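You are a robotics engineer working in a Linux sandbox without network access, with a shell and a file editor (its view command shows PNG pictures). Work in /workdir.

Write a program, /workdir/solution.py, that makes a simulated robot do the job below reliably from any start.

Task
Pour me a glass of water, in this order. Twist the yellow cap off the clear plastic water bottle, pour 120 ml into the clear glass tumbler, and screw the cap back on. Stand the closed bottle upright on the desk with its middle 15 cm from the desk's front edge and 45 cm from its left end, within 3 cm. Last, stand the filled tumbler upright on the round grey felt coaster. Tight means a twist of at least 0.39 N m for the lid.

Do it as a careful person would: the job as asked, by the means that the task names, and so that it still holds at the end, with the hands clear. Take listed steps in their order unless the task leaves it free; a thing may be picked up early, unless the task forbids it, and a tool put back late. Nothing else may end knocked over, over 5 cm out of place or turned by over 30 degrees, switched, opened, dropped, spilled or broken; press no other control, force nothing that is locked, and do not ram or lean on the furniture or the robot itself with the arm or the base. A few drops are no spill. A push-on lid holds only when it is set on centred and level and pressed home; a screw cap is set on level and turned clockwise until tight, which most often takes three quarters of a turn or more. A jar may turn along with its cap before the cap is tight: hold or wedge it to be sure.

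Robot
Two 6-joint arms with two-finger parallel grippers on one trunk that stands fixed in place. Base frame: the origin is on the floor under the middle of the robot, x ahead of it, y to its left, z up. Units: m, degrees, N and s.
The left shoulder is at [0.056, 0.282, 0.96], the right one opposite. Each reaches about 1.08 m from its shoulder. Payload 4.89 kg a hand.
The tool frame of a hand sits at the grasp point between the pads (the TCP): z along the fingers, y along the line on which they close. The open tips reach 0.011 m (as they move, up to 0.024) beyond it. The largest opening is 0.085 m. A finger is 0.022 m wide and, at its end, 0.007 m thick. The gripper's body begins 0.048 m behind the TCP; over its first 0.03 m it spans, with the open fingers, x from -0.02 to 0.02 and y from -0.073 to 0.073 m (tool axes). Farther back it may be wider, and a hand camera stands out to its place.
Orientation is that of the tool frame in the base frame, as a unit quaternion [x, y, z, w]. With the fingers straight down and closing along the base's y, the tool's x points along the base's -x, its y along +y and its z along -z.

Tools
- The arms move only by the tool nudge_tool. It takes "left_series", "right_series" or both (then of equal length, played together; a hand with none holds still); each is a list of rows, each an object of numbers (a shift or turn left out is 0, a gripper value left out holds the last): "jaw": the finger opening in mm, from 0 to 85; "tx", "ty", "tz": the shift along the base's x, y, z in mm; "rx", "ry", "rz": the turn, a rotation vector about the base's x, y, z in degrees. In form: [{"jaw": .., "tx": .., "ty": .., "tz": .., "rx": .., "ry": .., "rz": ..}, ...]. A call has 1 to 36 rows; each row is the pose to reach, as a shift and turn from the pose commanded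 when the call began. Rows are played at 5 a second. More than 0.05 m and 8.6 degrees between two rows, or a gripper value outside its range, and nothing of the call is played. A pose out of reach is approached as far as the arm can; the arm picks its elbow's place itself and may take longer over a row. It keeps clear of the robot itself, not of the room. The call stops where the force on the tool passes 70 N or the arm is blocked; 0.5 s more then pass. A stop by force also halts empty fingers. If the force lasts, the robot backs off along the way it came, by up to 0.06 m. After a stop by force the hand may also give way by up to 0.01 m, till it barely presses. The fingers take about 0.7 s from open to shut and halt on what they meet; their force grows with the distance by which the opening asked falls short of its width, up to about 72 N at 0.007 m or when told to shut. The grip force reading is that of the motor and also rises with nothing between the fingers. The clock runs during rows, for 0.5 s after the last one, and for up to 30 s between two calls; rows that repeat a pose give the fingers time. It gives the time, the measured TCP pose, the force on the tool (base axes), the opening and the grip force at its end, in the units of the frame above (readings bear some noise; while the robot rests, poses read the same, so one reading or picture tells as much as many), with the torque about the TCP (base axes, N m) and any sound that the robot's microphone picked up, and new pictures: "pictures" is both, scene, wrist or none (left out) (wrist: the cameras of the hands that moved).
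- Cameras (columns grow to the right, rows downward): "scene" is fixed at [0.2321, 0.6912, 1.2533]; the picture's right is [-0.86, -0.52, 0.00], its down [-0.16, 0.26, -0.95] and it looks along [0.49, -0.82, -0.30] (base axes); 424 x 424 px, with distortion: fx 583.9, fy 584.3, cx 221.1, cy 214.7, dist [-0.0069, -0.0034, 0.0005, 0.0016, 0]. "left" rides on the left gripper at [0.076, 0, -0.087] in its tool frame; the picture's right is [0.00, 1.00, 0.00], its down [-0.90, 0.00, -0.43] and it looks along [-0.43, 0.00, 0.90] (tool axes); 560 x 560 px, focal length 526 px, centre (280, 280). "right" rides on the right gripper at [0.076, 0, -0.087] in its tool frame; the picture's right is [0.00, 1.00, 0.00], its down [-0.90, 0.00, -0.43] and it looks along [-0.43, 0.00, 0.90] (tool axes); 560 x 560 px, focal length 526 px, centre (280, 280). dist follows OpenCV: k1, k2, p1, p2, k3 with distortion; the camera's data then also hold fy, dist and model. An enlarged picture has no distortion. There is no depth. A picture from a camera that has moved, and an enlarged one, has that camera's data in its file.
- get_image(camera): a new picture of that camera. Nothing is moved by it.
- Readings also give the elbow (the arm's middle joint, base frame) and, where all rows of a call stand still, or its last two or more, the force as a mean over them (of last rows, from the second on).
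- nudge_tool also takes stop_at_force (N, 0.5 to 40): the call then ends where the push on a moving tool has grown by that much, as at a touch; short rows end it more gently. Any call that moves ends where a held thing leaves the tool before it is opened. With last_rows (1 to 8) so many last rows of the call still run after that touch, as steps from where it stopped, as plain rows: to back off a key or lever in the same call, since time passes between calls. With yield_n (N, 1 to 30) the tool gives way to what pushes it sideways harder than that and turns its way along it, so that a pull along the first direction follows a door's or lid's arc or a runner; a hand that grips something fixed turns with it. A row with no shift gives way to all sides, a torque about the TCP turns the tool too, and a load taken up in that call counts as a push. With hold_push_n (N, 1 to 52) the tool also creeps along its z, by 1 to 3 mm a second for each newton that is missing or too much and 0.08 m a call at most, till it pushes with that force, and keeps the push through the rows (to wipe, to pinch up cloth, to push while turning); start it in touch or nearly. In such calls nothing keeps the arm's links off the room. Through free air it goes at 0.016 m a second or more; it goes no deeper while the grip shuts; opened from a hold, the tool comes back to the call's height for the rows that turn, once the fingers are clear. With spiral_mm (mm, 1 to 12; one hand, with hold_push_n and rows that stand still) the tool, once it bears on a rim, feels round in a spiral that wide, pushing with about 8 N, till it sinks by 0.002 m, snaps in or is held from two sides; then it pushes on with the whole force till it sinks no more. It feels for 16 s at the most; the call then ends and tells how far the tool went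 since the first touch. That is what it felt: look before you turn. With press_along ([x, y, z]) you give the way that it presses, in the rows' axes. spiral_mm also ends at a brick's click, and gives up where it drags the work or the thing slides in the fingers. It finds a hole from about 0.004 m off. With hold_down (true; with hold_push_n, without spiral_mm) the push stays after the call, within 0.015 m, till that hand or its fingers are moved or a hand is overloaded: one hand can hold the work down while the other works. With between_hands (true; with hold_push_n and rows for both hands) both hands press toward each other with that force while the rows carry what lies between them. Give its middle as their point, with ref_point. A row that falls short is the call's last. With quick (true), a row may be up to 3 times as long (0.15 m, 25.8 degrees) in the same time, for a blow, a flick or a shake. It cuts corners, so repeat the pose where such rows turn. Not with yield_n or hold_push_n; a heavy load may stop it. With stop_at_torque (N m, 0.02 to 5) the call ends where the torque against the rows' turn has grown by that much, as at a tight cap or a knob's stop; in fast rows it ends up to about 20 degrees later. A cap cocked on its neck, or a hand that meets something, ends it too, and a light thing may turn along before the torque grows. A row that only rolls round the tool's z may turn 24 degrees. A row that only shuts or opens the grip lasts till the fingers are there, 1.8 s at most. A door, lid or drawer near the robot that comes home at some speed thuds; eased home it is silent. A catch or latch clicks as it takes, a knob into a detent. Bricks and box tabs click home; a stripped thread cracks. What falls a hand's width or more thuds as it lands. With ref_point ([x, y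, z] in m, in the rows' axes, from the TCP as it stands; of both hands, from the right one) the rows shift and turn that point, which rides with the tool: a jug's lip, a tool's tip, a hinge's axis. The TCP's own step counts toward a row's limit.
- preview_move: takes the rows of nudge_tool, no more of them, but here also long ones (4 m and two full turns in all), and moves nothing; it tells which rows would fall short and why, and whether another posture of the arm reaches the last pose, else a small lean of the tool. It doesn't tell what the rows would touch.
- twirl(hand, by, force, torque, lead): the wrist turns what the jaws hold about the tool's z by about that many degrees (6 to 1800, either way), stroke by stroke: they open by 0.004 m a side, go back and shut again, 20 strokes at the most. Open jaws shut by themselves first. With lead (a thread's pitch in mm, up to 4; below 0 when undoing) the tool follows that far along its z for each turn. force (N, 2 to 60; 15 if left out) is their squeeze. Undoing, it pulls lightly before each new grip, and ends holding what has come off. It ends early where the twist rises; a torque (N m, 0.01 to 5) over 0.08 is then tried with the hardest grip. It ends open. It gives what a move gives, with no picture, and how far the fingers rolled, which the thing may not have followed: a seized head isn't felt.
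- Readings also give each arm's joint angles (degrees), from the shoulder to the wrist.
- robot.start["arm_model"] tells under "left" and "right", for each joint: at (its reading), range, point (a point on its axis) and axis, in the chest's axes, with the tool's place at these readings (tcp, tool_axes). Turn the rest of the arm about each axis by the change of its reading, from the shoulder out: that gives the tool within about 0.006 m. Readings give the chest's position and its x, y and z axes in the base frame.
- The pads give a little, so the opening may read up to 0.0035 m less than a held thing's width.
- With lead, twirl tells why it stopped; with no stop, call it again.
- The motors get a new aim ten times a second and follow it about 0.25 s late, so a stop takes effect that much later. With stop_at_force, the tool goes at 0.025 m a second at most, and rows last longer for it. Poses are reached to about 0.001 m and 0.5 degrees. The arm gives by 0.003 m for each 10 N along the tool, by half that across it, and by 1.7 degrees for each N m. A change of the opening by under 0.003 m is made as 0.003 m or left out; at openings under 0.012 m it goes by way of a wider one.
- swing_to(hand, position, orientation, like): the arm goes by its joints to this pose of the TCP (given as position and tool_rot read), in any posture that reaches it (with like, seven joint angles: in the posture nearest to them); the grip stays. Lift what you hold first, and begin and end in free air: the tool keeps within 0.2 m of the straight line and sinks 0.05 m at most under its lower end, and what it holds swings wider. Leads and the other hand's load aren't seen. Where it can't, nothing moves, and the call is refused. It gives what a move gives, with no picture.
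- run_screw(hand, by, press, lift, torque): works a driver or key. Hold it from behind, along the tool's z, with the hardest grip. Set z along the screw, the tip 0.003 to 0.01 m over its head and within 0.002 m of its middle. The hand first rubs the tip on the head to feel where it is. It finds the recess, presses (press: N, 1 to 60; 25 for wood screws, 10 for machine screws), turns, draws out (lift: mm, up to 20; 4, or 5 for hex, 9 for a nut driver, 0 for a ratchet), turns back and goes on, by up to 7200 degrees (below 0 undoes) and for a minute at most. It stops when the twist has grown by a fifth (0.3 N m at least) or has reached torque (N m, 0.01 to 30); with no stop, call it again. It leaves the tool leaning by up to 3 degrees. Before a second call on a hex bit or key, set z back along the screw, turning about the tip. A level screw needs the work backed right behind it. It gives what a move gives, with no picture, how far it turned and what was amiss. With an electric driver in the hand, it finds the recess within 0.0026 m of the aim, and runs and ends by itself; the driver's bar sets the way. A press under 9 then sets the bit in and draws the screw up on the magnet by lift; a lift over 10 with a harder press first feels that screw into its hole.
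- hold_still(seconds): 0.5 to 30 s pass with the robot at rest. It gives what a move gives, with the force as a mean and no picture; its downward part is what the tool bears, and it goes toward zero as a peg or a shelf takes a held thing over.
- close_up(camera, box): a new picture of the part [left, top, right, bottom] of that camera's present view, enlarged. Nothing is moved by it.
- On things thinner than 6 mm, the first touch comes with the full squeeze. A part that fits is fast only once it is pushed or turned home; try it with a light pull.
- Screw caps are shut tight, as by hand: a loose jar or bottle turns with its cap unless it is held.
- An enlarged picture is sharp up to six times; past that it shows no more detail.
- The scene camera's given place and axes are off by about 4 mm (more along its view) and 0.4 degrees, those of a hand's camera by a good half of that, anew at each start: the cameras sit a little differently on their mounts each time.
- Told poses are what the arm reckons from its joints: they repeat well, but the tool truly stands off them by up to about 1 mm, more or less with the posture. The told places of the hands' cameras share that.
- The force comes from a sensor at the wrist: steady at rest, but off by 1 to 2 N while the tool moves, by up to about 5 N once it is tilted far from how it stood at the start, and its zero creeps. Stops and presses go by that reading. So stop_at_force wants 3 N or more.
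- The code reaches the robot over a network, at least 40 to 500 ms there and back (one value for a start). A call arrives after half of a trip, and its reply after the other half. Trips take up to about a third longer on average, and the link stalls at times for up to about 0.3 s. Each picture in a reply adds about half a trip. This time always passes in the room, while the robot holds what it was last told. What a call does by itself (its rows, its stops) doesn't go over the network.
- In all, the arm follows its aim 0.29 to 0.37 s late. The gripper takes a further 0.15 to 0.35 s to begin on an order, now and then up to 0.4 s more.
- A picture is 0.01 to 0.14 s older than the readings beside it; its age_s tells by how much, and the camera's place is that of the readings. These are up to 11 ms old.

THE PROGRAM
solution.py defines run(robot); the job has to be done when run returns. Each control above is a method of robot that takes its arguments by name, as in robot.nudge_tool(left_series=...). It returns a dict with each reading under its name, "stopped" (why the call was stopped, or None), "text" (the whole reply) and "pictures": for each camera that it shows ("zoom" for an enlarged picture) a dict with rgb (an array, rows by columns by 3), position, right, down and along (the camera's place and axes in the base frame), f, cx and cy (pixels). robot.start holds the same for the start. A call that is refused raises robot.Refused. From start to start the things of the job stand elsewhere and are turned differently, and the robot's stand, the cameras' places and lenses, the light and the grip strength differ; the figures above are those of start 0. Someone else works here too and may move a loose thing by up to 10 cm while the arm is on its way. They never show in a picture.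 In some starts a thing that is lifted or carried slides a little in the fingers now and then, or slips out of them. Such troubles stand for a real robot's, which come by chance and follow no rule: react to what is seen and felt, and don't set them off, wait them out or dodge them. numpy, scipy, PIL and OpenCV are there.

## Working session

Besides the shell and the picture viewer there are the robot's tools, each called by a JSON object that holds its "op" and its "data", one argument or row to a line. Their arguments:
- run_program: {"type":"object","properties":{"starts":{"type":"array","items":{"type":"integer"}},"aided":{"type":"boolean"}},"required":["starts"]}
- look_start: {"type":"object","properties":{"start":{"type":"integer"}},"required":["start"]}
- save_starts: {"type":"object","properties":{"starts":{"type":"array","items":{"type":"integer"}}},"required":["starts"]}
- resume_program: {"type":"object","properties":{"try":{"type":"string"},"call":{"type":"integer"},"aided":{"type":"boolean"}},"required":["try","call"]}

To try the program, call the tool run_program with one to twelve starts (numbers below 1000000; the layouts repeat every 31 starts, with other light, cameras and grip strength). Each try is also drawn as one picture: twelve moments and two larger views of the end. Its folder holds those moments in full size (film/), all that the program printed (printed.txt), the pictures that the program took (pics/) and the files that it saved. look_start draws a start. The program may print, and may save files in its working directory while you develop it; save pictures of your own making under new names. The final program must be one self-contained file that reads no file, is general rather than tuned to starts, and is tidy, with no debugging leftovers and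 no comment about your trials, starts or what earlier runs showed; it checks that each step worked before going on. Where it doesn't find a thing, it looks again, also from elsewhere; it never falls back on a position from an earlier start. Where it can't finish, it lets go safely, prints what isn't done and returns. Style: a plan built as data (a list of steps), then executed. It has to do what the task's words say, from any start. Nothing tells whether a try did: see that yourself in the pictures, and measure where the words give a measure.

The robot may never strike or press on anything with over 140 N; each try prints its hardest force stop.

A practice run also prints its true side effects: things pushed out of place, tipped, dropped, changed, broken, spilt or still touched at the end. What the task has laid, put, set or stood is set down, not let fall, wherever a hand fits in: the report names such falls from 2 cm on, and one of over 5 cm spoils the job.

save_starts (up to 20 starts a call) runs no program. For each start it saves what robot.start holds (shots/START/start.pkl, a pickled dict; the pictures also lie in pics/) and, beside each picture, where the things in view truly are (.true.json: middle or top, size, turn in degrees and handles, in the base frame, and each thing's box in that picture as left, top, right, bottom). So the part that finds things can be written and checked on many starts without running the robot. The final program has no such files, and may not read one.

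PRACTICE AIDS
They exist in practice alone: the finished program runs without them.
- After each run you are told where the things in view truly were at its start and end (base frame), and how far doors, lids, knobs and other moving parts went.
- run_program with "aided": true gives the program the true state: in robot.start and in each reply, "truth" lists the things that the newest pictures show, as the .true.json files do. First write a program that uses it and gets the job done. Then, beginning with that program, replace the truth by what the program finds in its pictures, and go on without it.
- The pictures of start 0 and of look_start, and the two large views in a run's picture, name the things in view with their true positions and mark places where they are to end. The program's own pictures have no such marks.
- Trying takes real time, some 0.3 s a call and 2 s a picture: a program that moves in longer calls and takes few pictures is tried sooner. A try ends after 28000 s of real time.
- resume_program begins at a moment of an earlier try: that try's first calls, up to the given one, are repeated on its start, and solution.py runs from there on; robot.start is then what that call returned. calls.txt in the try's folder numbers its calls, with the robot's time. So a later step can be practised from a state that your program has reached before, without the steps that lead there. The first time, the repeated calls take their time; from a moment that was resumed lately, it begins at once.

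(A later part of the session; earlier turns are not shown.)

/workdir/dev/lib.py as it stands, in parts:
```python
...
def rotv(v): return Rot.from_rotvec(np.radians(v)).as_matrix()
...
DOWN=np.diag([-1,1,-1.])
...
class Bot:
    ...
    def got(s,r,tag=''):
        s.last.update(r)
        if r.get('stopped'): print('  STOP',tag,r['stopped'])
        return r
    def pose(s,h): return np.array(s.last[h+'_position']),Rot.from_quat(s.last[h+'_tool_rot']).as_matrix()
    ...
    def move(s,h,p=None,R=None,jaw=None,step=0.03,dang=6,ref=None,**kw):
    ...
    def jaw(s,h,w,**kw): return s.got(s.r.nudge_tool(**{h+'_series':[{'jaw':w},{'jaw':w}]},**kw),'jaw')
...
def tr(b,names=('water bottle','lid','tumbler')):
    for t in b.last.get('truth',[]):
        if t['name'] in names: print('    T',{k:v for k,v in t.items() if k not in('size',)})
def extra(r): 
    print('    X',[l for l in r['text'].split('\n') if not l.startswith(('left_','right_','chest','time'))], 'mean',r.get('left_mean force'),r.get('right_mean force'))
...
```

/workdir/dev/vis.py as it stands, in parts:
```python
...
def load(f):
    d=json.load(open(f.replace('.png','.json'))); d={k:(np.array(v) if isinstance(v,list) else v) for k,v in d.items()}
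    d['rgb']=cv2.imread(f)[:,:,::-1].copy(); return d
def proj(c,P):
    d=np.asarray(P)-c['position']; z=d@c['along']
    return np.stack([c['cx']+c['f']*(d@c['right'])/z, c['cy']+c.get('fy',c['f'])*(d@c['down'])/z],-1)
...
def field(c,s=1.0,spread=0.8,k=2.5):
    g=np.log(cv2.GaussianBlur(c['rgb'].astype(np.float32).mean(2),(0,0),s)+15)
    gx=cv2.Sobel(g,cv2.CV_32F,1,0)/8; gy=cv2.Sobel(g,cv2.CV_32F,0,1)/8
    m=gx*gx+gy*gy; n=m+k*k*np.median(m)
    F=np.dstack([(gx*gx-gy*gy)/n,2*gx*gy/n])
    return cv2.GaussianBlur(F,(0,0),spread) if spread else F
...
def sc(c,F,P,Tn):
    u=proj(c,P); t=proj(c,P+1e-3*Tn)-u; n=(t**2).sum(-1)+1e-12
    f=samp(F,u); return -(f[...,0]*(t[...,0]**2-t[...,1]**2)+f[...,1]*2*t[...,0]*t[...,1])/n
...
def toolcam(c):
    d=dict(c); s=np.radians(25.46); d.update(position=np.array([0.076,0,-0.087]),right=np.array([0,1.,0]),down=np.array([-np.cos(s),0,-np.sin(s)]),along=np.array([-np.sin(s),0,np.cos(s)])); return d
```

View /tmp/a.png

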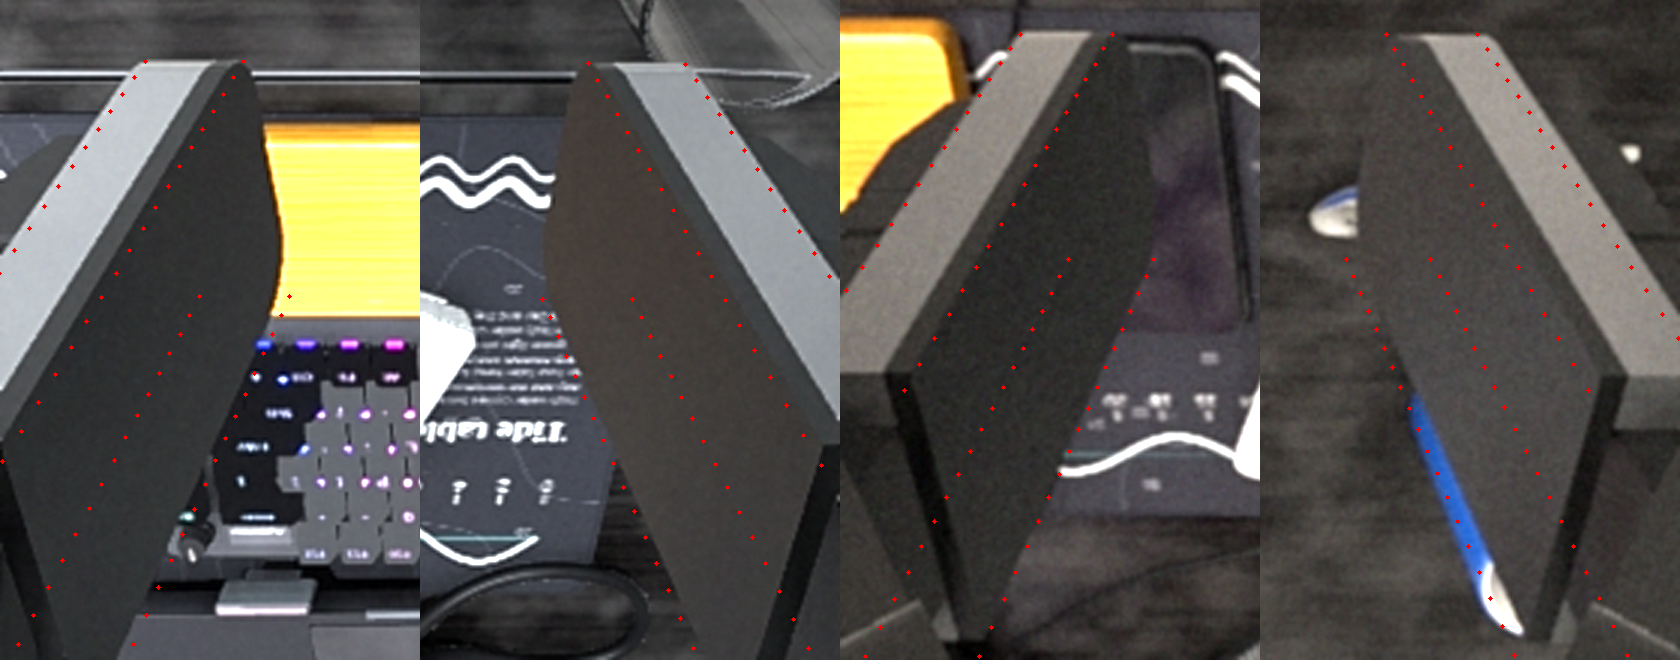

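```bash
cd /workdir/dev; cat > t4.py <<'EOF'
from vis import *
import glob
from scipy.optimize import minimize
def model(g,w=0.0852):
    yi,yo,zt,zb=np.array(g)/1000; P=[];T=[]
    for sg in (1,-1):
        for y in (yi,yo):
            z=np.linspace(-0.018,0.008,20); P.append(np.c_[0*z+0.011,0*z+sg*(w/2+y),z]); T.append(np.tile([0,0,1.],(20,1)))
        y=np.linspace(yi+.0005,yo-.0005,10); P.append(np.c_[0*y+0.011,sg*(w/2+y),0*y+zt]); T.append(np.tile([0,1.,0],(10,1)))
    return np.vstack(P),np.vstack(T)
def fit(c,g):
    P,T=model(g); F=field(c,1.0,1.2,6)
    r=np.arange(-7,7.1,0.5)/1000; D=np.stack(np.meshgrid(r,r,r,indexing='ij'),-1).reshape(-1,1,3)
    S=sc(c,F,P-D,T).mean(1); d=D[S.argmax(),0]
    F=field(c,1.0,0.6,15)
    r=np.arange(-1,1.01,0.1)/1000; D=d+np.stack(np.meshgrid(r,r,r,indexing='ij'),-1).reshape(-1,1,3)
    S=sc(c,F,P-D,T).mean(1); return D[S.argmax(),0]*1000,S.max()
if __name__=='__main__':
  cs=[toolcam(load(f'../shots/{i}/pics/000_{h}.png')) for i in range(34) for h in ('left','right')]
  for g in ([2.1,7.6,10.5,0],[1.8,7.6,10.5,0],[2.1,7.9,10.5,0]):
    R=[fit(c,g) for c in cs]; D=np.array([r[0] for r in R]); S=np.array([r[1] for r in R]); print(g,D.mean(0).round(2),D.std(0).round(2),np.abs(D).max(0),S.mean().round(2),S.min().round(2))
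  g=[2.1,7.6,10.5,0]
  for s in (9,14,15,17):
    for h in ('left','right'):
      print(s,h,[(fit(toolcam(load(f'../runs/007_start{s}/pics/00{k}_{h}.png')),g)[0].round(1)) for k in range(3)])
  c=toolcam(cs[0]); A=np.c_[c['right'],c['down'],c['along']]
  for s,x in ((9,[ 0.5, -0. , -4.3, -1.3,  1.7, -0.5]),(15,[-0.5, -1.9,  0.1, -2.6, -0.8,  0.4]),(14,[ 0.5, -1.4,  3. , -3.1, -0.5, -1.1])):
    x=np.array(x); v=np.array([0.011,0,0])-c['position']; print(s,(A@x[:3]+1000*np.cross(A@np.radians(x[3:]/10),v)).round(1))
EOF
python3 t4.py
```

```text
[2.1, 7.6, 10.5, 0] [0.74 0.32 0.86] [1.6  1.41 2.43] [4.4 4.1 5.6] 0.53 0.3
[1.8, 7.6, 10.5, 0] [0.71 0.5  0.91] [1.85 1.42 2.68] [6.9 4.2 6. ] 0.43 0.28
[2.1, 7.9, 10.5, 0] [0.96 0.36 0.54] [1.67 1.37 2.58] [4.7 4.2 5.4] 0.45 0.29
9 left [array([ 2.8,  0.7, -2.6]), array([ 2.8,  0.7, -2.3]), array([ 2.8,  0.7, -2.2])]
9 right [array([ 1.5,  0.5, -4.7]), array([ 1.6,  0.4, -4.9]), array([ 1.5,  0.5, -4.4])]
14 left [array([ 0.4, -0.5,  2.9]), array([ 0.4, -0.5,  3.2]), array([ 0.4, -0.5,  2.9])]
14 right [array([-0.6,  0.6,  2.4]), array([-0.6,  0.6,  2.4]), array([-0.6,  0.6,  2.4])]
15 left [array([1.1, 0.2, 1. ]), array([ 5.1,  3. , -5.2]), array([1.2, 0.2, 0.9])]
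15 right [array([ 0.8,  0.2, -0.8]), array([ 0.8,  0.2, -0.8]), array([ 0.8,  0.2, -0.8])]
17 left [array([-1.8,  0.3,  3. ]), array([-1.8,  0.3,  2.6]), array([-1.8,  0.3,  2.6])]
17 right [array([ 4.2,  2.5, -3.5]), array([ 0.3, -0.3,  2.6]), array([ 0.3, -0.3,  2.5])]
9 [ 1.7  0.8 -4. ]
15 [ 1.3 -0.7  0.6]
14 [-0.5  0.4  3. ]
```

```bash
cd /workdir/dev; cat > e6.py <<'EOF'
def sh(b,tag):
    l=b.last; print(tag,'t',l['time'],l['right_position'],'F',l['right_contact_force'],'M',l['right_moment'],'w',l['right_width'],l['right_gripper_force'],'j6',l['right_joint angles'][-1],'LF',l['left_contact_force'],'LM',l['left_moment'][2])
def run(robot):
    b=Bot(robot)
    p,R=b.pose('right'); R=rotv([0,0,180])@DOWN
    c=np.array([0.7411,0.0503,0])
    b.move('right',c+[0.01,0,1.04],R,pictures='wrist')
    for off in (0,2,4):
        b.move('right',c+[off/1000,0,0.993],R); sh(b,'above')
        b.move('right',c+[off/1000,0,0.974],R,stop_at_force=5,step=0.002); sh(b,f'off{off}')
        if off==4:
            r=b.got(robot.nudge_tool(right_series=[{}]*5,hold_push_n=8,spiral_mm=5,pictures='wrist')); sh(b,'spiral'); extra(r); tr(b,('lid',))
        b.move('right',b.pose('right')[0]+[0,0,0.012],R)
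    b.move('right',c+[0,0,0.993],R)
    b.move('right',c+[0,0,0.974],R,stop_at_force=5,step=0.002); sh(b,'set')
    r=b.got(robot.twirl(hand='right',by=720,lead=2.7,force=30,torque=0.55)); sh(b,'twirl'); extra(r)
    b.got(robot.get_image(camera='right')); tr(b,('lid','water bottle'))
    r=b.jaw('right',20); sh(b,'grip')
    for k in range(4):
        r=b.got(robot.nudge_tool(right_series=[{'rz':-1},{'rz':-2}])); sh(b,'more'); extra(r)
        if abs(r['right_moment'][2])>0.65: break
    b.got(robot.get_image(camera='right')); tr(b,('lid','water bottle'))
    for k in range(8):
        r=b.got(robot.nudge_tool(right_series=[{'rz':2},{'rz':4}])); sh(b,'back')
EOF
cat lib.py e6.py > ../solution.py
```

```text
(no output)
```

{"op": "resume_program", "data": {
  "try": "005_start0",
  "call": 53,
  "aided": true
}}

```text
start 0: the program ran to its end; ended at 255 s after 27 calls; force stops 0; side effects: water bottle is still touched; water bottle/cap is still touched; picture: runs/009_start0/film.png
truly, at the start (base frame, m): water bottle middle [0.716, 0.21, 0.856], turned -105.0 degrees; tumbler middle [0.838, -0.045, 0.796], turned 95.0 degrees; desk front strip top [0.81, -0.55, 0.75], turned -90.0 degrees; grey felt coaster middle [0.885, -0.181, 0.752], turned 83.0 degrees; lid middle [0.716, 0.21, 0.96], turned -105.0 degrees
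truly, at the end (base frame, m): water bottle middle [0.74, 0.051, 0.857], turned -111.0 degrees; tumbler middle [0.838, -0.045, 0.796], turned 95.0 degrees; grey felt coaster middle [0.885, -0.181, 0.752], turned 83.0 degrees; lid middle [0.74, 0.05, 0.961], turned 60.0 degrees; pen middle [1.06, 0.11, 0.755], turned -10.0 degrees; phone charging plug middle [0.963, -0.259, 0.753], turned -98.0 degrees; mobile phone middle [1.083, -0.227, 0.758], turned -92.0 degrees
12, 0.0504, 0.9874] F [0.2, -0.1, 1.7] M [0.0, 0.04, 0.01] w 0.0312 71.3 j6 -154.5 LF [2.3, -2.6, -10.1] LM 0.16
  STOP  the twist at the wrist rose to the torque asked for
twirl t 242.2 [0.7407, 0.0499, 0.983] F [0.0, -0.1, 0.3] M [0.01, -0.01, -0.02] w 0.046 0.0 j6 6.5 LF [1.9, -2.7, -9.0] LM 0.22
    X ['fingers rolled: 564.0', 'strokes: 5', 'stopped: the twist at the wrist rose to the torque asked for'] mean [2.17, -2.95, -8.78] [0.29, 0.38, 0.54]
    T {'name': 'water bottle', 'centre': [0.74, 0.051, 0.857], 'yaw': -111.0, 'tilt': 1, 'foot_top_z': [0.75, 0.964]}
    T {'name': 'lid', 'centre': [0.741, 0.051, 0.96], 'yaw': 33.0, 'tilt': 1, 'foot_top_z': [0.954, 0.967]}
grip t 244.1 [0.7408, 0.05, 0.9831] F [0.2, 0.8, 0.8] M [0.05, 0.05, 0.04] w 0.0316 71.8 j6 6.4 LF [2.6, -3.4, -8.7] LM 0.12
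more t 245.2 [0.7408, 0.0499, 0.9831] F [0.2, 0.2, 0.8] M [-0.02, 0.04, 0.44] w 0.0316 71.6 j6 7.3 LF [2.7, -3.0, -9.4] LM -0.29
    X ["right joints allow a turn about the tool's z of: [160.0, -180.0]"] mean None None
more t 246.2 [0.7407, 0.0498, 0.9831] F [-0.1, -0.2, 0.0] M [-0.06, 0.04, 0.7] w 0.0316 71.7 j6 9.1 LF [2.8, -2.3, -5.7] LM -0.5
    X ["right joints allow a turn about the tool's z of: [160.0, -180.0]"] mean None None
    T {'name': 'water bottle', 'centre': [0.74, 0.05, 0.857], 'yaw': -112.0, 'tilt': 1, 'foot_top_z': [0.75, 0.964]}
    T {'name': 'lid', 'centre': [0.741, 0.05, 0.96], 'yaw': 30.0, 'tilt': 1, 'foot_top_z': [0.953, 0.967]}
back t 247.5 [0.7406, 0.0497, 0.9831] F [-0.3, 0.3, 0.2] M [-0.12, 0.01, -0.15] w 0.0316 71.2 j6 6.9 LF [3.2, -3.3, -4.8] LM 0.33
back t 248.6 [0.7406, 0.0499, 0.9831] F [-0.2, 0.3, 0.3] M [0.01, 0.04, -0.69] w 0.0316 71.9 j6 3.9 LF [3.0, -3.9, -5.2] LM 0.83
back t 249.7 [0.7405, 0.05, 0.9831] F [0.1, 0.8, 0.2] M [0.06, 0.13, -0.68] w 0.0316 71.5 j6 -0.6 LF [2.6, -3.6, -5.3] LM 0.85
back t 250.7 [0.7403, 0.0504, 0.9831] F [-0.1, 0.5, 0.5] M [0.21, 0.15, -0.55] w 0.0316 72.1 j6 -4.6 LF [2.1, -2.4, -5.6] LM 0.74
back t 251.8 [0.7404, 0.0501, 0.9831] F [-0.3, 0.9, 0.2] M [0.22, 0.17, -0.43] w 0.0316 71.5 j6 -8.9 LF [2.2, -2.5, -5.4] LM 0.65
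back t 252.9 [0.7403, 0.0504, 0.9831] F [0.2, 0.9, 0.0] M [0.17, 0.22, -0.31] w 0.0316 72.4 j6 -12.8 LF [2.9, -3.2, -8.1] LM 0.53
back t 254.0 [0.7407, 0.0502, 0.9832] F [0.5, 0.3, 0.3] M [0.3, 0.22, -0.16] w 0.0316 71.8 j6 -17.4 LF [2.0, -3.2, -10.5] LM 0.3
back t 255.1 [0.74, 0.05, 0.9834] F [0.3, 0.4, 0.4] M [0.12, 0.24, -0.03] w 0.0316 71.7 j6 -21.5 LF [2.4, -2.9, -9.5] LM 0.19
```

```bash
cd /workdir/runs; grep -v STOP 009_start0/printed.txt | head -24 | cut -c1-250
```

```text
above t 173.2 [0.7409, 0.05, 0.9933] F [0.1, 0.4, 0.4] M [-0.07, 0.0, -0.01] w 0.0312 72.0 j6 -154.9 LF [2.5, -2.8, -9.1] LM 0.15
off0 t 175.0 [0.742, 0.0503, 0.9875] F [-0.4, 0.3, 1.6] M [-0.07, -0.03, -0.01] w 0.0312 71.6 j6 -154.4 LF [2.5, -2.3, -10.3] LM 0.1
above t 176.8 [0.7431, 0.0499, 0.9937] F [-0.4, -0.1, 0.2] M [0.0, -0.06, 0.02] w 0.0312 72.2 j6 -155.0 LF [2.1, -2.2, -9.4] LM 0.09
off2 t 178.6 [0.7426, 0.0508, 0.9876] F [-0.1, -0.2, 1.6] M [0.01, -0.01, 0.0] w 0.0312 71.5 j6 -154.4 LF [2.0, -2.5, -10.0] LM 0.12
above t 180.4 [0.7459, 0.0498, 0.9935] F [-0.4, 0.1, 0.3] M [0.0, -0.04, 0.0] w 0.0312 71.7 j6 -154.5 LF [2.4, -2.7, -9.3] LM 0.13
off4 t 182.3 [0.745, 0.0509, 0.9877] F [0.2, 0.2, 1.0] M [-0.01, -0.01, -0.01] w 0.0312 71.6 j6 -154.5 LF [1.5, -2.8, -10.8] LM 0.17
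spiral t 196.4 [0.7397, 0.0514, 0.9808] F [-0.5, -0.4, 0.7] M [-0.09, -0.01, -0.02] w 0.0312 71.6 j6 -154.3 LF [2.1, -1.8, -9.9] LM 0.18
    X ["right joints allow a turn about the tool's z of: [330.0, -20.0]", 'the right tool went since the first touch: [-0.0054, 0.0009, -0.0065]', 'stopped in row 5 (right hand): it sank and bears again, or is held from two sides; the commanded pose 
    T {'name': 'lid', 'centre': [0.74, 0.051, 0.963], 'yaw': -104.0, 'tilt': 1, 'foot_top_z': [0.957, 0.97]}
set t 200.2 [0.7412, 0.0504, 0.9874] F [0.2, -0.1, 1.7] M [0.0, 0.04, 0.01] w 0.0312 71.3 j6 -154.5 LF [2.3, -2.6, -10.1] LM 0.16
twirl t 242.2 [0.7407, 0.0499, 0.983] F [0.0, -0.1, 0.3] M [0.01, -0.01, -0.02] w 0.046 0.0 j6 6.5 LF [1.9, -2.7, -9.0] LM 0.22
    X ['fingers rolled: 564.0', 'strokes: 5', 'stopped: the twist at the wrist rose to the torque asked for'] mean [2.17, -2.95, -8.78] [0.29, 0.38, 0.54]
    T {'name': 'water bottle', 'centre': [0.74, 0.051, 0.857], 'yaw': -111.0, 'tilt': 1, 'foot_top_z': [0.75, 0.964]}
    T {'name': 'lid', 'centre': [0.741, 0.051, 0.96], 'yaw': 33.0, 'tilt': 1, 'foot_top_z': [0.954, 0.967]}
grip t 244.1 [0.7408, 0.05, 0.9831] F [0.2, 0.8, 0.8] M [0.05, 0.05, 0.04] w 0.0316 71.8 j6 6.4 LF [2.6, -3.4, -8.7] LM 0.12
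more t 245.2 [0.7408, 0.0499, 0.9831] F [0.2, 0.2, 0.8] M [-0.02, 0.04, 0.44] w 0.0316 71.6 j6 7.3 LF [2.7, -3.0, -9.4] LM -0.29
    X ["right joints allow a turn about the tool's z of: [160.0, -180.0]"] mean None None
more t 246.2 [0.7407, 0.0498, 0.9831] F [-0.1, -0.2, 0.0] M [-0.06, 0.04, 0.7] w 0.0316 71.7 j6 9.1 LF [2.8, -2.3, -5.7] LM -0.5
    X ["right joints allow a turn about the tool's z of: [160.0, -180.0]"] mean None None
    T {'name': 'water bottle', 'centre': [0.74, 0.05, 0.857], 'yaw': -112.0, 'tilt': 1, 'foot_top_z': [0.75, 0.964]}
    T {'name': 'lid', 'centre': [0.741, 0.05, 0.96], 'yaw': 30.0, 'tilt': 1, 'foot_top_z': [0.953, 0.967]}
back t 247.5 [0.7406, 0.0497, 0.9831] F [-0.3, 0.3, 0.2] M [-0.12, 0.01, -0.15] w 0.0316 71.2 j6 6.9 LF [3.2, -3.3, -4.8] LM 0.33
back t 248.6 [0.7406, 0.0499, 0.9831] F [-0.2, 0.3, 0.3] M [0.01, 0.04, -0.69] w 0.0316 71.9 j6 3.9 LF [3.0, -3.9, -5.2] LM 0.83
back t 249.7 [0.7405, 0.05, 0.9831] F [0.1, 0.8, 0.2] M [0.06, 0.13, -0.68] w 0.0316 71.5 j6 -0.6 LF [2.6, -3.6, -5.3] LM 0.85
```

```bash
cd /workdir/dev; cat > t5.py <<'EOF'
from vis import *
import t4
d,s=t4.fit(toolcam(load('../runs/004_start0/pics/000_left.png')),[2.1,7.6,10.5,0]); print(d,s)
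c=load('../runs/004_start0/pics/018_zoom.png')
A=np.c_[c['right'],c['down'],c['along']]; t=toolcam(c); Rt=A@np.c_[t['right'],t['down'],t['along']].T
c['position']=c['position']+Rt@d/1000
# rectify onto the vertical plane through the bottle axis
B=np.array([0.716,0.21,0.75]); v=B-c['position']; v[2]=0; v/=np.linalg.norm(v); e=np.cross(v,[0,0,1])
k=8
X,Z=np.meshgrid(np.arange(-40,40,1/k),np.arange(222,125,-1/k))
u=proj(c,B+X[...,None]*e/1000+Z[...,None]*np.array([0,0,1])/1000).astype(np.float32)
im=cv2.remap(c['rgb'],u[...,0],u[...,1],cv2.INTER_CUBIC); im=np.clip(im*1.4,0,255).astype(np.uint8)
for z in range(130,221,10): cv2.line(im,(0,(222-z)*k),(640,(222-z)*k),(255,0,0),1); cv2.putText(im,str(z),(0,(222-z)*k-2),0,0.5,(0,255,255))
for x in range(-30,31,10): cv2.line(im,((40+x)*k,0),((40+x)*k,800),(255,0,0),1)
c2=load('../runs/009_start0/pics/'+sorted(f for f in __import__('os').listdir('../runs/009_start0/pics') if f.endswith('right.png'))[1])
cv2.imwrite('/tmp/a.png',np.hstack([im,cv2.resize(c2['rgb'],(im.shape[0],)*2)])[:,:,::-1])
EOF
python3 t5.py
```

```text
[ 3.  -1.7  1.4] 0.6581157022993145
```

View /tmp/a.png

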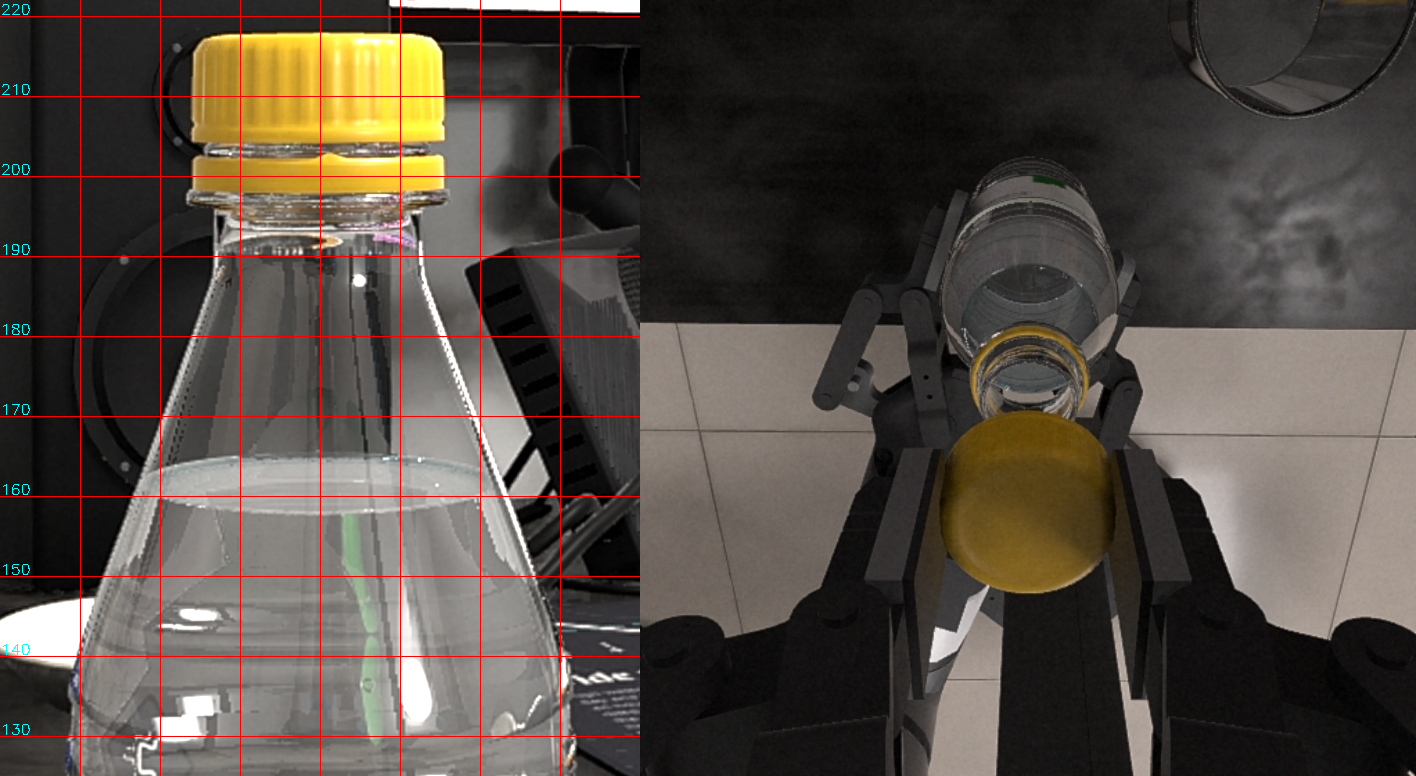

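```bash
mkdir -p /workdir/src && cd /workdir/src && cat > a_head.py <<'EOF'
"""Pour a glass of water with two arms.

The left hand holds the bottle from the side. The right hand turns the cap, watches the
water level with its camera and carries the tumbler. Lengths are in metres, angles in
degrees and volumes in millilitres.
"""
from functools import lru_cache

import cv2
import numpy as np
from scipy.optimize import least_squares
from scipy.spatial.transform import Rotation

# What is asked for.
POUR_ML = 120.0
FROM_FRONT, FROM_LEFT = 0.15, 0.45
TIGHT_NM = 0.39

# The things; heights count from each thing's foot.
DESK_Z = 0.75
CLEAR_DEPTH = 0.27
COASTER_R, COASTER_H = 0.048, 0.005
GLASS_H, GLASS_FLOOR, GLASS_RIM_H = 0.092, 0.0103, 0.0907
GLASS_FOOT_R, GLASS_TOP_R, GLASS_RIM_R, GLASS_FLOOR_R = 0.0346, 0.0396, 0.0384, 0.0328
GLASS_FLARE = 0.055
BOTTLE_R, BOTTLE_H, LIP_R = 0.032, 0.213, 0.012
BOTTLE_PROFILE = ((0.0, 0.138, 0.188, BOTTLE_H), (BOTTLE_R, BOTTLE_R, 0.013, 0.013))
CAP_R, CAP_LOW, CAP_TOP = 0.0157, 0.2033, 0.2163
RING_LOW, RING_TOP = 0.1970, 0.2015

# The hands.
HANDS = ("left", "right")
OPEN = 85.0
CAMERA_AT = np.array([0.0757, 0.0, -0.0873])
CAMERA_AXES = np.array([[0.0, 1.0, 0.0], [-0.9028, 0.0, -0.43], [-0.43, 0.0, 0.9028]]).T
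UP = np.array([0.0, 0.0, 1.0])


class Failed(Exception):
    """A step could not be done."""


# ---------------------------------------------------------------- geometry

def turn(vector):
    return Rotation.from_rotvec(vector, degrees=True).as_matrix()


def turn_between(a, b):
    return Rotation.from_matrix(b @ a.T).as_rotvec(degrees=True)


def facing(heading, pitch, roll=0.0):
    """Tool axes with the fingers toward heading, dipped by pitch; at roll 0 the camera is on top."""
    level = np.array([[0.0, 0.0, 1.0], [0.0, -1.0, 0.0], [1.0, 0.0, 0.0]])
    return turn([0, 0, heading]) @ turn([0, pitch, 0]) @ level @ turn([0, 0, roll])


def downward(yaw=0.0):
    return facing(yaw, 90.0, 180.0)


def toward(heading):
    return np.array([np.cos(np.radians(heading)), np.sin(np.radians(heading)), 0.0])


def bearing(vector):
    return float(np.degrees(np.arctan2(vector[1], vector[0])))


def at(place, height=0.0):
    """The point at this height over the desk."""
    return np.array([place[0], place[1], DESK_Z + height])


def apart(a, b):
    return float(np.hypot(a[0] - b[0], a[1] - b[1]))


def circle(count, first=0.0, last=360.0):
    """Unit points of a level arc, and their tangents."""
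    a = np.radians(first + (last - first) * (np.arange(count) + 0.5) / count)
    return np.c_[np.cos(a), np.sin(a), 0 * a], np.c_[-np.sin(a), np.cos(a), 0 * a]


def grid(*axes):
    return np.stack(np.meshgrid(*axes, indexing="ij"), -1).reshape(-1, len(axes))


def around(reach, step):
    return step * np.arange(-round(reach / step), round(reach / step) + 1)

EOF
cat > b_vision.py <<'EOF'

# ---------------------------------------------------------------- seeing

class View:
    """A picture with its camera."""

    def __init__(self, rgb, position, axes, f, centre):
        self.rgb, self.position, self.axes, self.f = rgb, position, axes, f
        self.centre = np.array(centre, float)
        self.grey = rgb.astype(np.float32).mean(2)
        self.fields = {}

    @classmethod
    def of(cls, picture, shift):
        """The view of a hand's picture; shift corrects the camera's place, in tool axes."""
        axes = np.column_stack([picture[name] for name in ("right", "down", "along")])
        position = picture["position"] + axes @ CAMERA_AXES.T @ shift
        return cls(picture["rgb"], position, axes, picture["f"], (picture["cx"], picture["cy"]))

    def in_tool(self, shift):
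        """The same picture, seen in the frame of the tool that carries the camera."""
        return View(self.rgb, CAMERA_AT + shift, CAMERA_AXES, self.f, self.centre)

    def project(self, points):
        local = (points - self.position) @ self.axes
        return self.centre + self.f * local[..., :2] / np.maximum(local[..., 2:], 1e-3)

    def ray(self, pixel):
        return self.axes @ np.r_[(np.asarray(pixel) - self.centre) / self.f, 1.0]

    def read(self, image, pixels, outside=0.0):
        flat = pixels.reshape(-1, pixels.shape[-2], 2).astype(np.float32) - 0.5
        parts = [cv2.remap(image, flat[i:i + 30000], None, cv2.INTER_LINEAR, borderValue=(outside,) * 3)
                 for i in range(0, len(flat), 30000)]
        return np.concatenate(parts).reshape(pixels.shape[:-1] + image.shape[2:])

    def brightness(self, blur=1.0):
        return np.log(cv2.GaussianBlur(self.grey, (0, 0), blur) + 15.0)

    def edge_field(self, spread, floor):
        """The doubled-angle direction of the gradient, faded where it is no more than grain."""
        if (spread, floor) not in self.fields:
            image = self.brightness()
            gx, gy = cv2.Sobel(image, cv2.CV_32F, 1, 0), cv2.Sobel(image, cv2.CV_32F, 0, 1)
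            power = gx * gx + gy * gy
            power += floor ** 2 * np.median(power) + 1e-9
            field = np.dstack([(gx * gx - gy * gy) / power, 2 * gx * gy / power])
            self.fields[spread, floor] = cv2.GaussianBlur(field, (0, 0), spread)
        return self.fields[spread, floor]

    def edge_match(self, points, tangents, spread, floor=2.5):
        """How well the picture's edges run along the given curve points, from -1 to 1."""
        pixels = self.project(points)
        t = self.project(points + 1e-3 * tangents) - pixels
        tx, ty = t[..., 0], t[..., 1]
        field = self.read(self.edge_field(spread, floor), pixels)
        return -(field[..., 0] * (tx * tx - ty * ty) + field[..., 1] * 2 * tx * ty) / (tx * tx + ty * ty + 1e-12)


def camera_shift(views):
    """How far a hand's camera sits off its told place, from the side faces of the open fingers."""
    along, across = np.linspace(-0.018, 0.008, 20), np.linspace(0.0452, 0.0497, 10)
    inner = np.array([[0.011, side * 0.0447, z] for side in (1, -1) for z in along])
    outer = np.array([[0.011, side * 0.0502, z] for side in (1, -1) for z in along])
    tip = np.array([[0.011, side * y, 0.0100] for side in (1, -1) for y in across])
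    points = np.vstack([inner, outer, tip])
    tangents = np.array([UP] * 80 + [[0.0, 1.0, 0.0]] * 20)
    outward = np.sign(inner * [0, 1, 0]) * 0.0006
    views = [view.in_tool(np.zeros(3)) for view in views]
    best = np.zeros(3)
    for reach, step, spread in ((0.007, 0.0007, 1.4), (0.001, 0.0002, 0.7)):
        shifts = best + grid(*[around(reach, step)] * 3)[:, None]
        score = 0.0
        for view in views:
            image = view.brightness()
            rise = (view.read(image, view.project(inner + outward - shifts))
                    - view.read(image, view.project(inner - outward - shifts)))
            score += view.edge_match(points - shifts, tangents, spread, 8.0).mean(1) + 0.4 * np.tanh(rise / 0.3).mean(1)
        best = shifts[score.argmax(), 0]
    return best


def desk_line(views, starts, way, span):
    """Distances from the start points, along way, at which the dark desk top ends."""
    steps = np.arange(0.0, span, 0.002)
    points = starts[:, None] + steps[:, None] * way
    found = np.full(len(starts), np.nan)
    for view in views:
        values = view.read(view.brightness(1.5), view.project(points), np.nan)
        for i, row in enumerate(values):
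            seen = np.flatnonzero(np.isfinite(row))
            if len(seen) < 40:
                continue
            row = row[seen]
            total = np.r_[0.0, np.cumsum(row)]
            k = np.arange(10, len(row) - 10)
            rise = (total[k + 10] - 2 * total[k] + total[k - 10]) / 10
            beyond = (total[-1] - total[k]) / (len(row) - k) - total[k] / k
            best = np.argmax(np.minimum(rise, beyond))
            if min(rise[best], beyond[best]) > 0.25:
                found[i] = steps[seen[k[best]]]
    return found


def agreed(values, least):
    """The value on which at least so many of the measures agree, or None."""
    values = values[np.isfinite(values)]
    if len(values) < least:
        return None
    near = np.abs(values[:, None] - values) < 0.006
    best = near[near.sum(1).argmax()]
    return float(np.median(values[best])) if best.sum() >= least else None


def find_desk(views):
    """The x of the desk's front edge and the y of its left end, or None."""
    ys = np.arange(-0.5, 0.5, 0.01)
    back = agreed(desk_line(views, np.c_[0 * ys + 0.9, ys, 0 * ys + DESK_Z], np.array([-1.0, 0, 0]), 0.45), 25)
    if back is None:
        return None
    front = 0.9 - back
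    xs = front + np.arange(0.03, 0.22, 0.005)
    side = agreed(desk_line(views, np.c_[xs, 0 * xs + 0.25, 0 * xs + DESK_Z], np.array([0, 1.0, 0]), 0.5), 12)
    return None if side is None else (front, 0.25 + side)


def best_place(score, area, steps):
    """Coarse-to-fine search for the place (x, y) with the highest score(places, step)."""
    places = grid(np.arange(area[0], area[1], steps[0]), np.arange(area[2], area[3], steps[0]))
    for step, finer in zip(steps, steps[1:] + (None,)):
        values = np.concatenate([score(places[i:i + 4000], step) for i in range(0, len(places), 4000)])
        best = places[values.argmax()]
        if finer:
            places = best + grid(around(1.5 * step, finer), around(1.5 * step, finer))
    return best, float(values.max())


def find_coaster(views, area):
    """The middle of a light disc of the coaster's size on the dark desk, or None."""
    rim = circle(36)[0]
    images = [view.brightness(1.5) for view in views]

    def score(places, step):
        middles = np.c_[places, np.full(len(places), DESK_Z + COASTER_H)][:, None]
        gap = 0.002 + step / 2
        values = []
        for view, image in zip(views, images):
            inside, outside = (view.read(image, view.project(middles + r * rim), np.nan)
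                               for r in (COASTER_R - gap, COASTER_R + gap))
            values.append(np.nan_to_num(np.tanh((inside - outside) / 0.7)).mean(1))
        return np.max(values, 0) + 0.1 * np.mean(values, 0)

    place, value = best_place(score, area, (0.006, 0.002, 0.001))
    return place if value > 0.45 else None


def glass_match(view, feet, spread):
    """How well the outline of a tumbler standing at each of these foot points fits the picture."""
    ring, along = circle(48)
    way = (view.position - feet) * [1, 1, 0]
    distance = np.linalg.norm(way, axis=1, keepdims=True)
    way = way / distance
    across = np.cross(UP, way)
    feet = feet[:, None]
    rim = view.edge_match(feet + GLASS_RIM_H * UP + GLASS_RIM_R * ring, along, spread).mean(1)
    floor = view.edge_match(feet + GLASS_FLOOR * UP + GLASS_FLOOR_R * ring[::2], along[::2], spread).mean(1)
    c, s = circle(12, -70, 70)[0][:, :2].T[..., None]
    foot = view.edge_match(feet + GLASS_FOOT_R * (c * way[:, None] + s * across[:, None]),
                           c * across[:, None] - s * way[:, None], spread).mean(1)
    heights = np.linspace(0.008, 0.084, 12)[:, None]
    lean = np.minimum((GLASS_FOOT_R + GLASS_FLARE * (view.position[2] - DESK_Z)) / distance, 1.0)
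    sides = 0.0
    for side in (1, -1):
        out = (lean * way + side * np.sqrt(1 - lean ** 2) * across)[:, None]
        line = feet + (GLASS_FOOT_R - 0.0003 + GLASS_FLARE * heights) * out + heights * UP
        sides += view.edge_match(line, UP + GLASS_FLARE * out, spread).mean(1) / 2
    return 0.45 * rim + 0.15 * floor + 0.1 * foot + 0.3 * sides


def find_glass(views, area, lift=0.0):
    """The place of the tumbler and how well it fits."""
    def score(places, step):
        feet = np.c_[places, np.full(len(places), DESK_Z + lift)]
        values = []
        for view in views:
            pixels = step * view.f / np.linalg.norm(at(places.mean(0)) - view.position)
            values.append(glass_match(view, feet, max(0.8, round(0.8 * pixels) / 2)))
        return np.max(values, 0) + 0.5 * np.mean(values, 0)

    place, value = best_place(score, area, (0.004, 0.0015, 0.0005))
    return place, value / 1.5


def yellow_patches(view):
    """The outlines (pixels) of the saturated yellow patches, largest first."""
    r, g, b = cv2.split(cv2.GaussianBlur(view.rgb.astype(np.float32), (0, 0), 0.8))
    yellow = np.minimum(r, 1.15 * g) - b
    mask = (yellow > 0.42 * (r + 12)) & (g > 0.55 * r) & (g < 1.12 * r) & (yellow > 22)
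    count, labels, stats, _ = cv2.connectedComponentsWithStats(
        cv2.morphologyEx(mask.astype(np.uint8), cv2.MORPH_CLOSE, np.ones((7, 7), np.uint8)))
    patches = []
    for k in sorted(range(1, count), key=lambda k: -stats[k, 4])[:8]:
        if stats[k, 4] > 60:
            own = (labels == k) & mask
            near = cv2.dilate(own.astype(np.uint8), np.ones((3, 3), np.uint8)) > 0
            strong = near & (yellow > 0.45 * cv2.dilate(yellow, np.ones((7, 7), np.uint8)))
            rows, columns = np.nonzero(strong if strong.any() else own)
            patches.append(cv2.convexHull(np.c_[columns, rows].astype(np.float32))[:, 0] + 0.5)
    return patches


def fit_outline(view, outline, shape, start, weights, sides=(0.0, 360.0)):
    """Fit the convex outline of shape(parameters) to a patch; weights tie them to their start.

    Gives the parameters and the remaining misfit in metres."""
    ways = circle(32, *sides)[0][:, :2]
    extent = (outline @ ways.T).max(0) + 0.3

    def misfit(p):
        return (view.project(shape(p)) @ ways.T).max(0) - extent

    fit = least_squares(lambda p: np.r_[misfit(p), weights * (p - start)], start,
                        loss="soft_l1", x_scale=0.001, max_nfev=40).x
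    scale = np.linalg.norm(shape(fit).mean(0) - view.position) / view.f
    return fit, float(np.abs(misfit(fit)).mean() * scale)


def band(low, top, rounded=0.0):
    """Points on the edges of an upright band as wide as the cap."""
    ring = circle(48)[0]
    return np.vstack([CAP_R * ring + low * UP, CAP_R * ring + (top - rounded) * UP,
                      (CAP_R - 0.3 * rounded) * ring + (top - 0.3 * rounded) * UP, (CAP_R - rounded) * ring + top * UP])


def find_band(view, points, area, lift=0.0, sides=(0.0, 360.0)):
    """The foot point (x, y, z) under the yellow patch that has the shape of these points, or None."""
    found = []
    middle = points.mean(0)
    for outline in yellow_patches(view):
        low, high = outline.min(0), outline.max(0)
        if low.min() < 2 or high.max() > len(view.rgb) - 2:
            continue
        ray = view.ray((low + high) / 2)
        start = view.position + ray * 2 * CAP_R * view.f / max(high[0] - low[0], 1.0) - middle
        if abs(start[2] - DESK_Z - lift) > 0.08:
            continue
        start[2] = DESK_Z + lift
        foot, misfit = fit_outline(view, outline, lambda p: points + p, start, np.array([0, 0, 3000.0]), sides)
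        inside = area[0] < foot[0] < area[1] and area[2] < foot[1] < area[3]
        if inside and misfit < 0.0011 and abs(foot[2] - DESK_Z - lift) < 0.008:
            found.append((misfit, foot))
    return min(found, key=lambda item: item[0])[1] if found else None


def find_bottle(views, area):
    """The place of the closed bottle from its cap and ring, or None."""
    feet = [find_band(view, band(RING_LOW, CAP_TOP, 0.0025), area) for view in views]
    feet = [foot[:2] for foot in feet if foot is not None]
    return np.median(feet, 0) if feet else None

EOF
cat > /workdir/dev/tv.py <<'EOF'
import sys,json,time,glob
exec(open('/workdir/src/a_head.py').read()+open('/workdir/src/b_vision.py').read())
np.set_printoptions(precision=1,suppress=True,linewidth=200)
def load(f,shift=np.zeros(3)):
    d=json.load(open(f.replace('.png','.json'))); d={k:(np.array(v) if isinstance(v,list) else v) for k,v in d.items()}
    d['rgb']=cv2.imread(f)[:,:,::-1].copy(); return View.of(d,shift)
def truth(i):
    T={}
    for c in ['scene','left','right']:
        for t in json.load(open(f'/workdir/shots/{i%31}/pics/000_{c}.true.json'))['things']: T.setdefault(t['name'],np.array(t.get('centre',t.get('top')))[:2])
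    return T
EOF
cd /workdir/dev; cat > t6.py <<'EOF'
from tv import *
for s in [1, 2, 4, 7, 9, 12, 13, 14, 15, 17, 24, 30]:
    t0=time.time(); V=[]; T=truth(s); sh={}
    for h in HANDS:
        fs=[f'../runs/007_start{s}/pics/00{k}_{h}.png' for k in range(3)]
        sh[h]=camera_shift([load(f) for f in fs]); V+=[load(f,sh[h]) for f in fs[1:]]
    t1=time.time(); d=find_desk(V); area=(d[0]+0.02,d[0]+0.46,-0.62,0.62)
    c=find_coaster(V,area); b=find_bottle(V,area); t2=time.time(); g,v=find_glass(V,area); t3=time.time()
    e=lambda a,n: None if a is None else (a-T[n])*1000
    print(s,sh['left']*1000,sh['right']*1000,np.array(d)*1000,'C',e(c,'grey felt coaster'),'B',e(b,'water bottle'),'G',e(g,'tumbler'),round(v,2),np.diff([t0,t1,t2,t3]))
EOF
python3 t6.py
```

```text
1 [-1.4  0.4  3. ] [-2.1 -0.9  2.8] [676. 500.] C [-4.  1.] B [-0.5  0. ] G [ 0.  -0.5] 0.46 [1.2 0.2 1.3]
2 [-0.5 -1.4  6.6] [2.3 1.1 1.2] [628. 452.] C [-2.  0.] B [0.2 0.1] G [-1.  0.] 0.4 [1.1 0.2 1.4]
4 [3.  1.8 1.4] [ 2.3 -0.5 -1.8] [628. 450.] C [-3. -1.] B [-3.3 -1.3] G [-4.  -0.5] 0.45 [1.2 0.2 1.5]
7 [-3.3  0.   3.9] [-0.7  0.9  0.7] [676. 552.] C [-3. -1.] B [ 1.5 -0.9] G [-2.   1.5] 0.36 [1.2 0.2 1.4]
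9 [ 3.3  0.7 -2.4] [ 1.9  0.4 -4.9] [628. 454.] C [ 0. -2.] B [-1.3  1.9] G [-0.5 -2. ] 0.41 [1.2 0.2 1.5]
12 [0.7 1.6 1.6] [-0.2  1.6  2.1] [676. 450.] C [-2.  2.] B [-1.3 -0.5] G [-73.  273.5] 0.38 [1.2 0.2 1.4]
13 [0.2 0.5 1. ] [2.3 2.8 2.8] [628. 498.] C [ 0. -2.] B [-1.5 -1.6] G [-2. -1.] 0.46 [1.3 0.3 1.5]
14 [ 0.7 -0.5  3. ] [-0.2  0.5  2.3] [676. 500.] C [-4.  0.] B [-1.7  0.2] G [-4.5  0. ] 0.45 [1.2 0.3 1.5]
15 [1.6 0.2 0.7] [ 1.2  0.2 -1. ] [628. 502.] C [-2.  1.] B [-2.   1.5] G [-182.   329.5] 0.37 [1.2 0.2 1.5]
17 [-1.4  0.2  2.6] [ 0.7 -0.3  2.3] [678. 496.] C [-1.  1.] B [-2.4 -2.2] G [-4.5 -3.5] 0.51 [1.2 0.2 1.5]
24 [-1.4 -1.6  7.6] [ 1.9  0.  -0.5] [676. 548.] C [-2. -2.] B [-1.7 -1.3] G [-1.  -0.5] 0.49 [1.2 0.3 1.5]
30 [2.3 0.9 0.5] [0.9 2.1 3.3] [678. 498.] C [-1. -1.] B [-0.2 -1.1] G [-0.5 -1. ] 0.37 [1.2 0.3 1.5]
```

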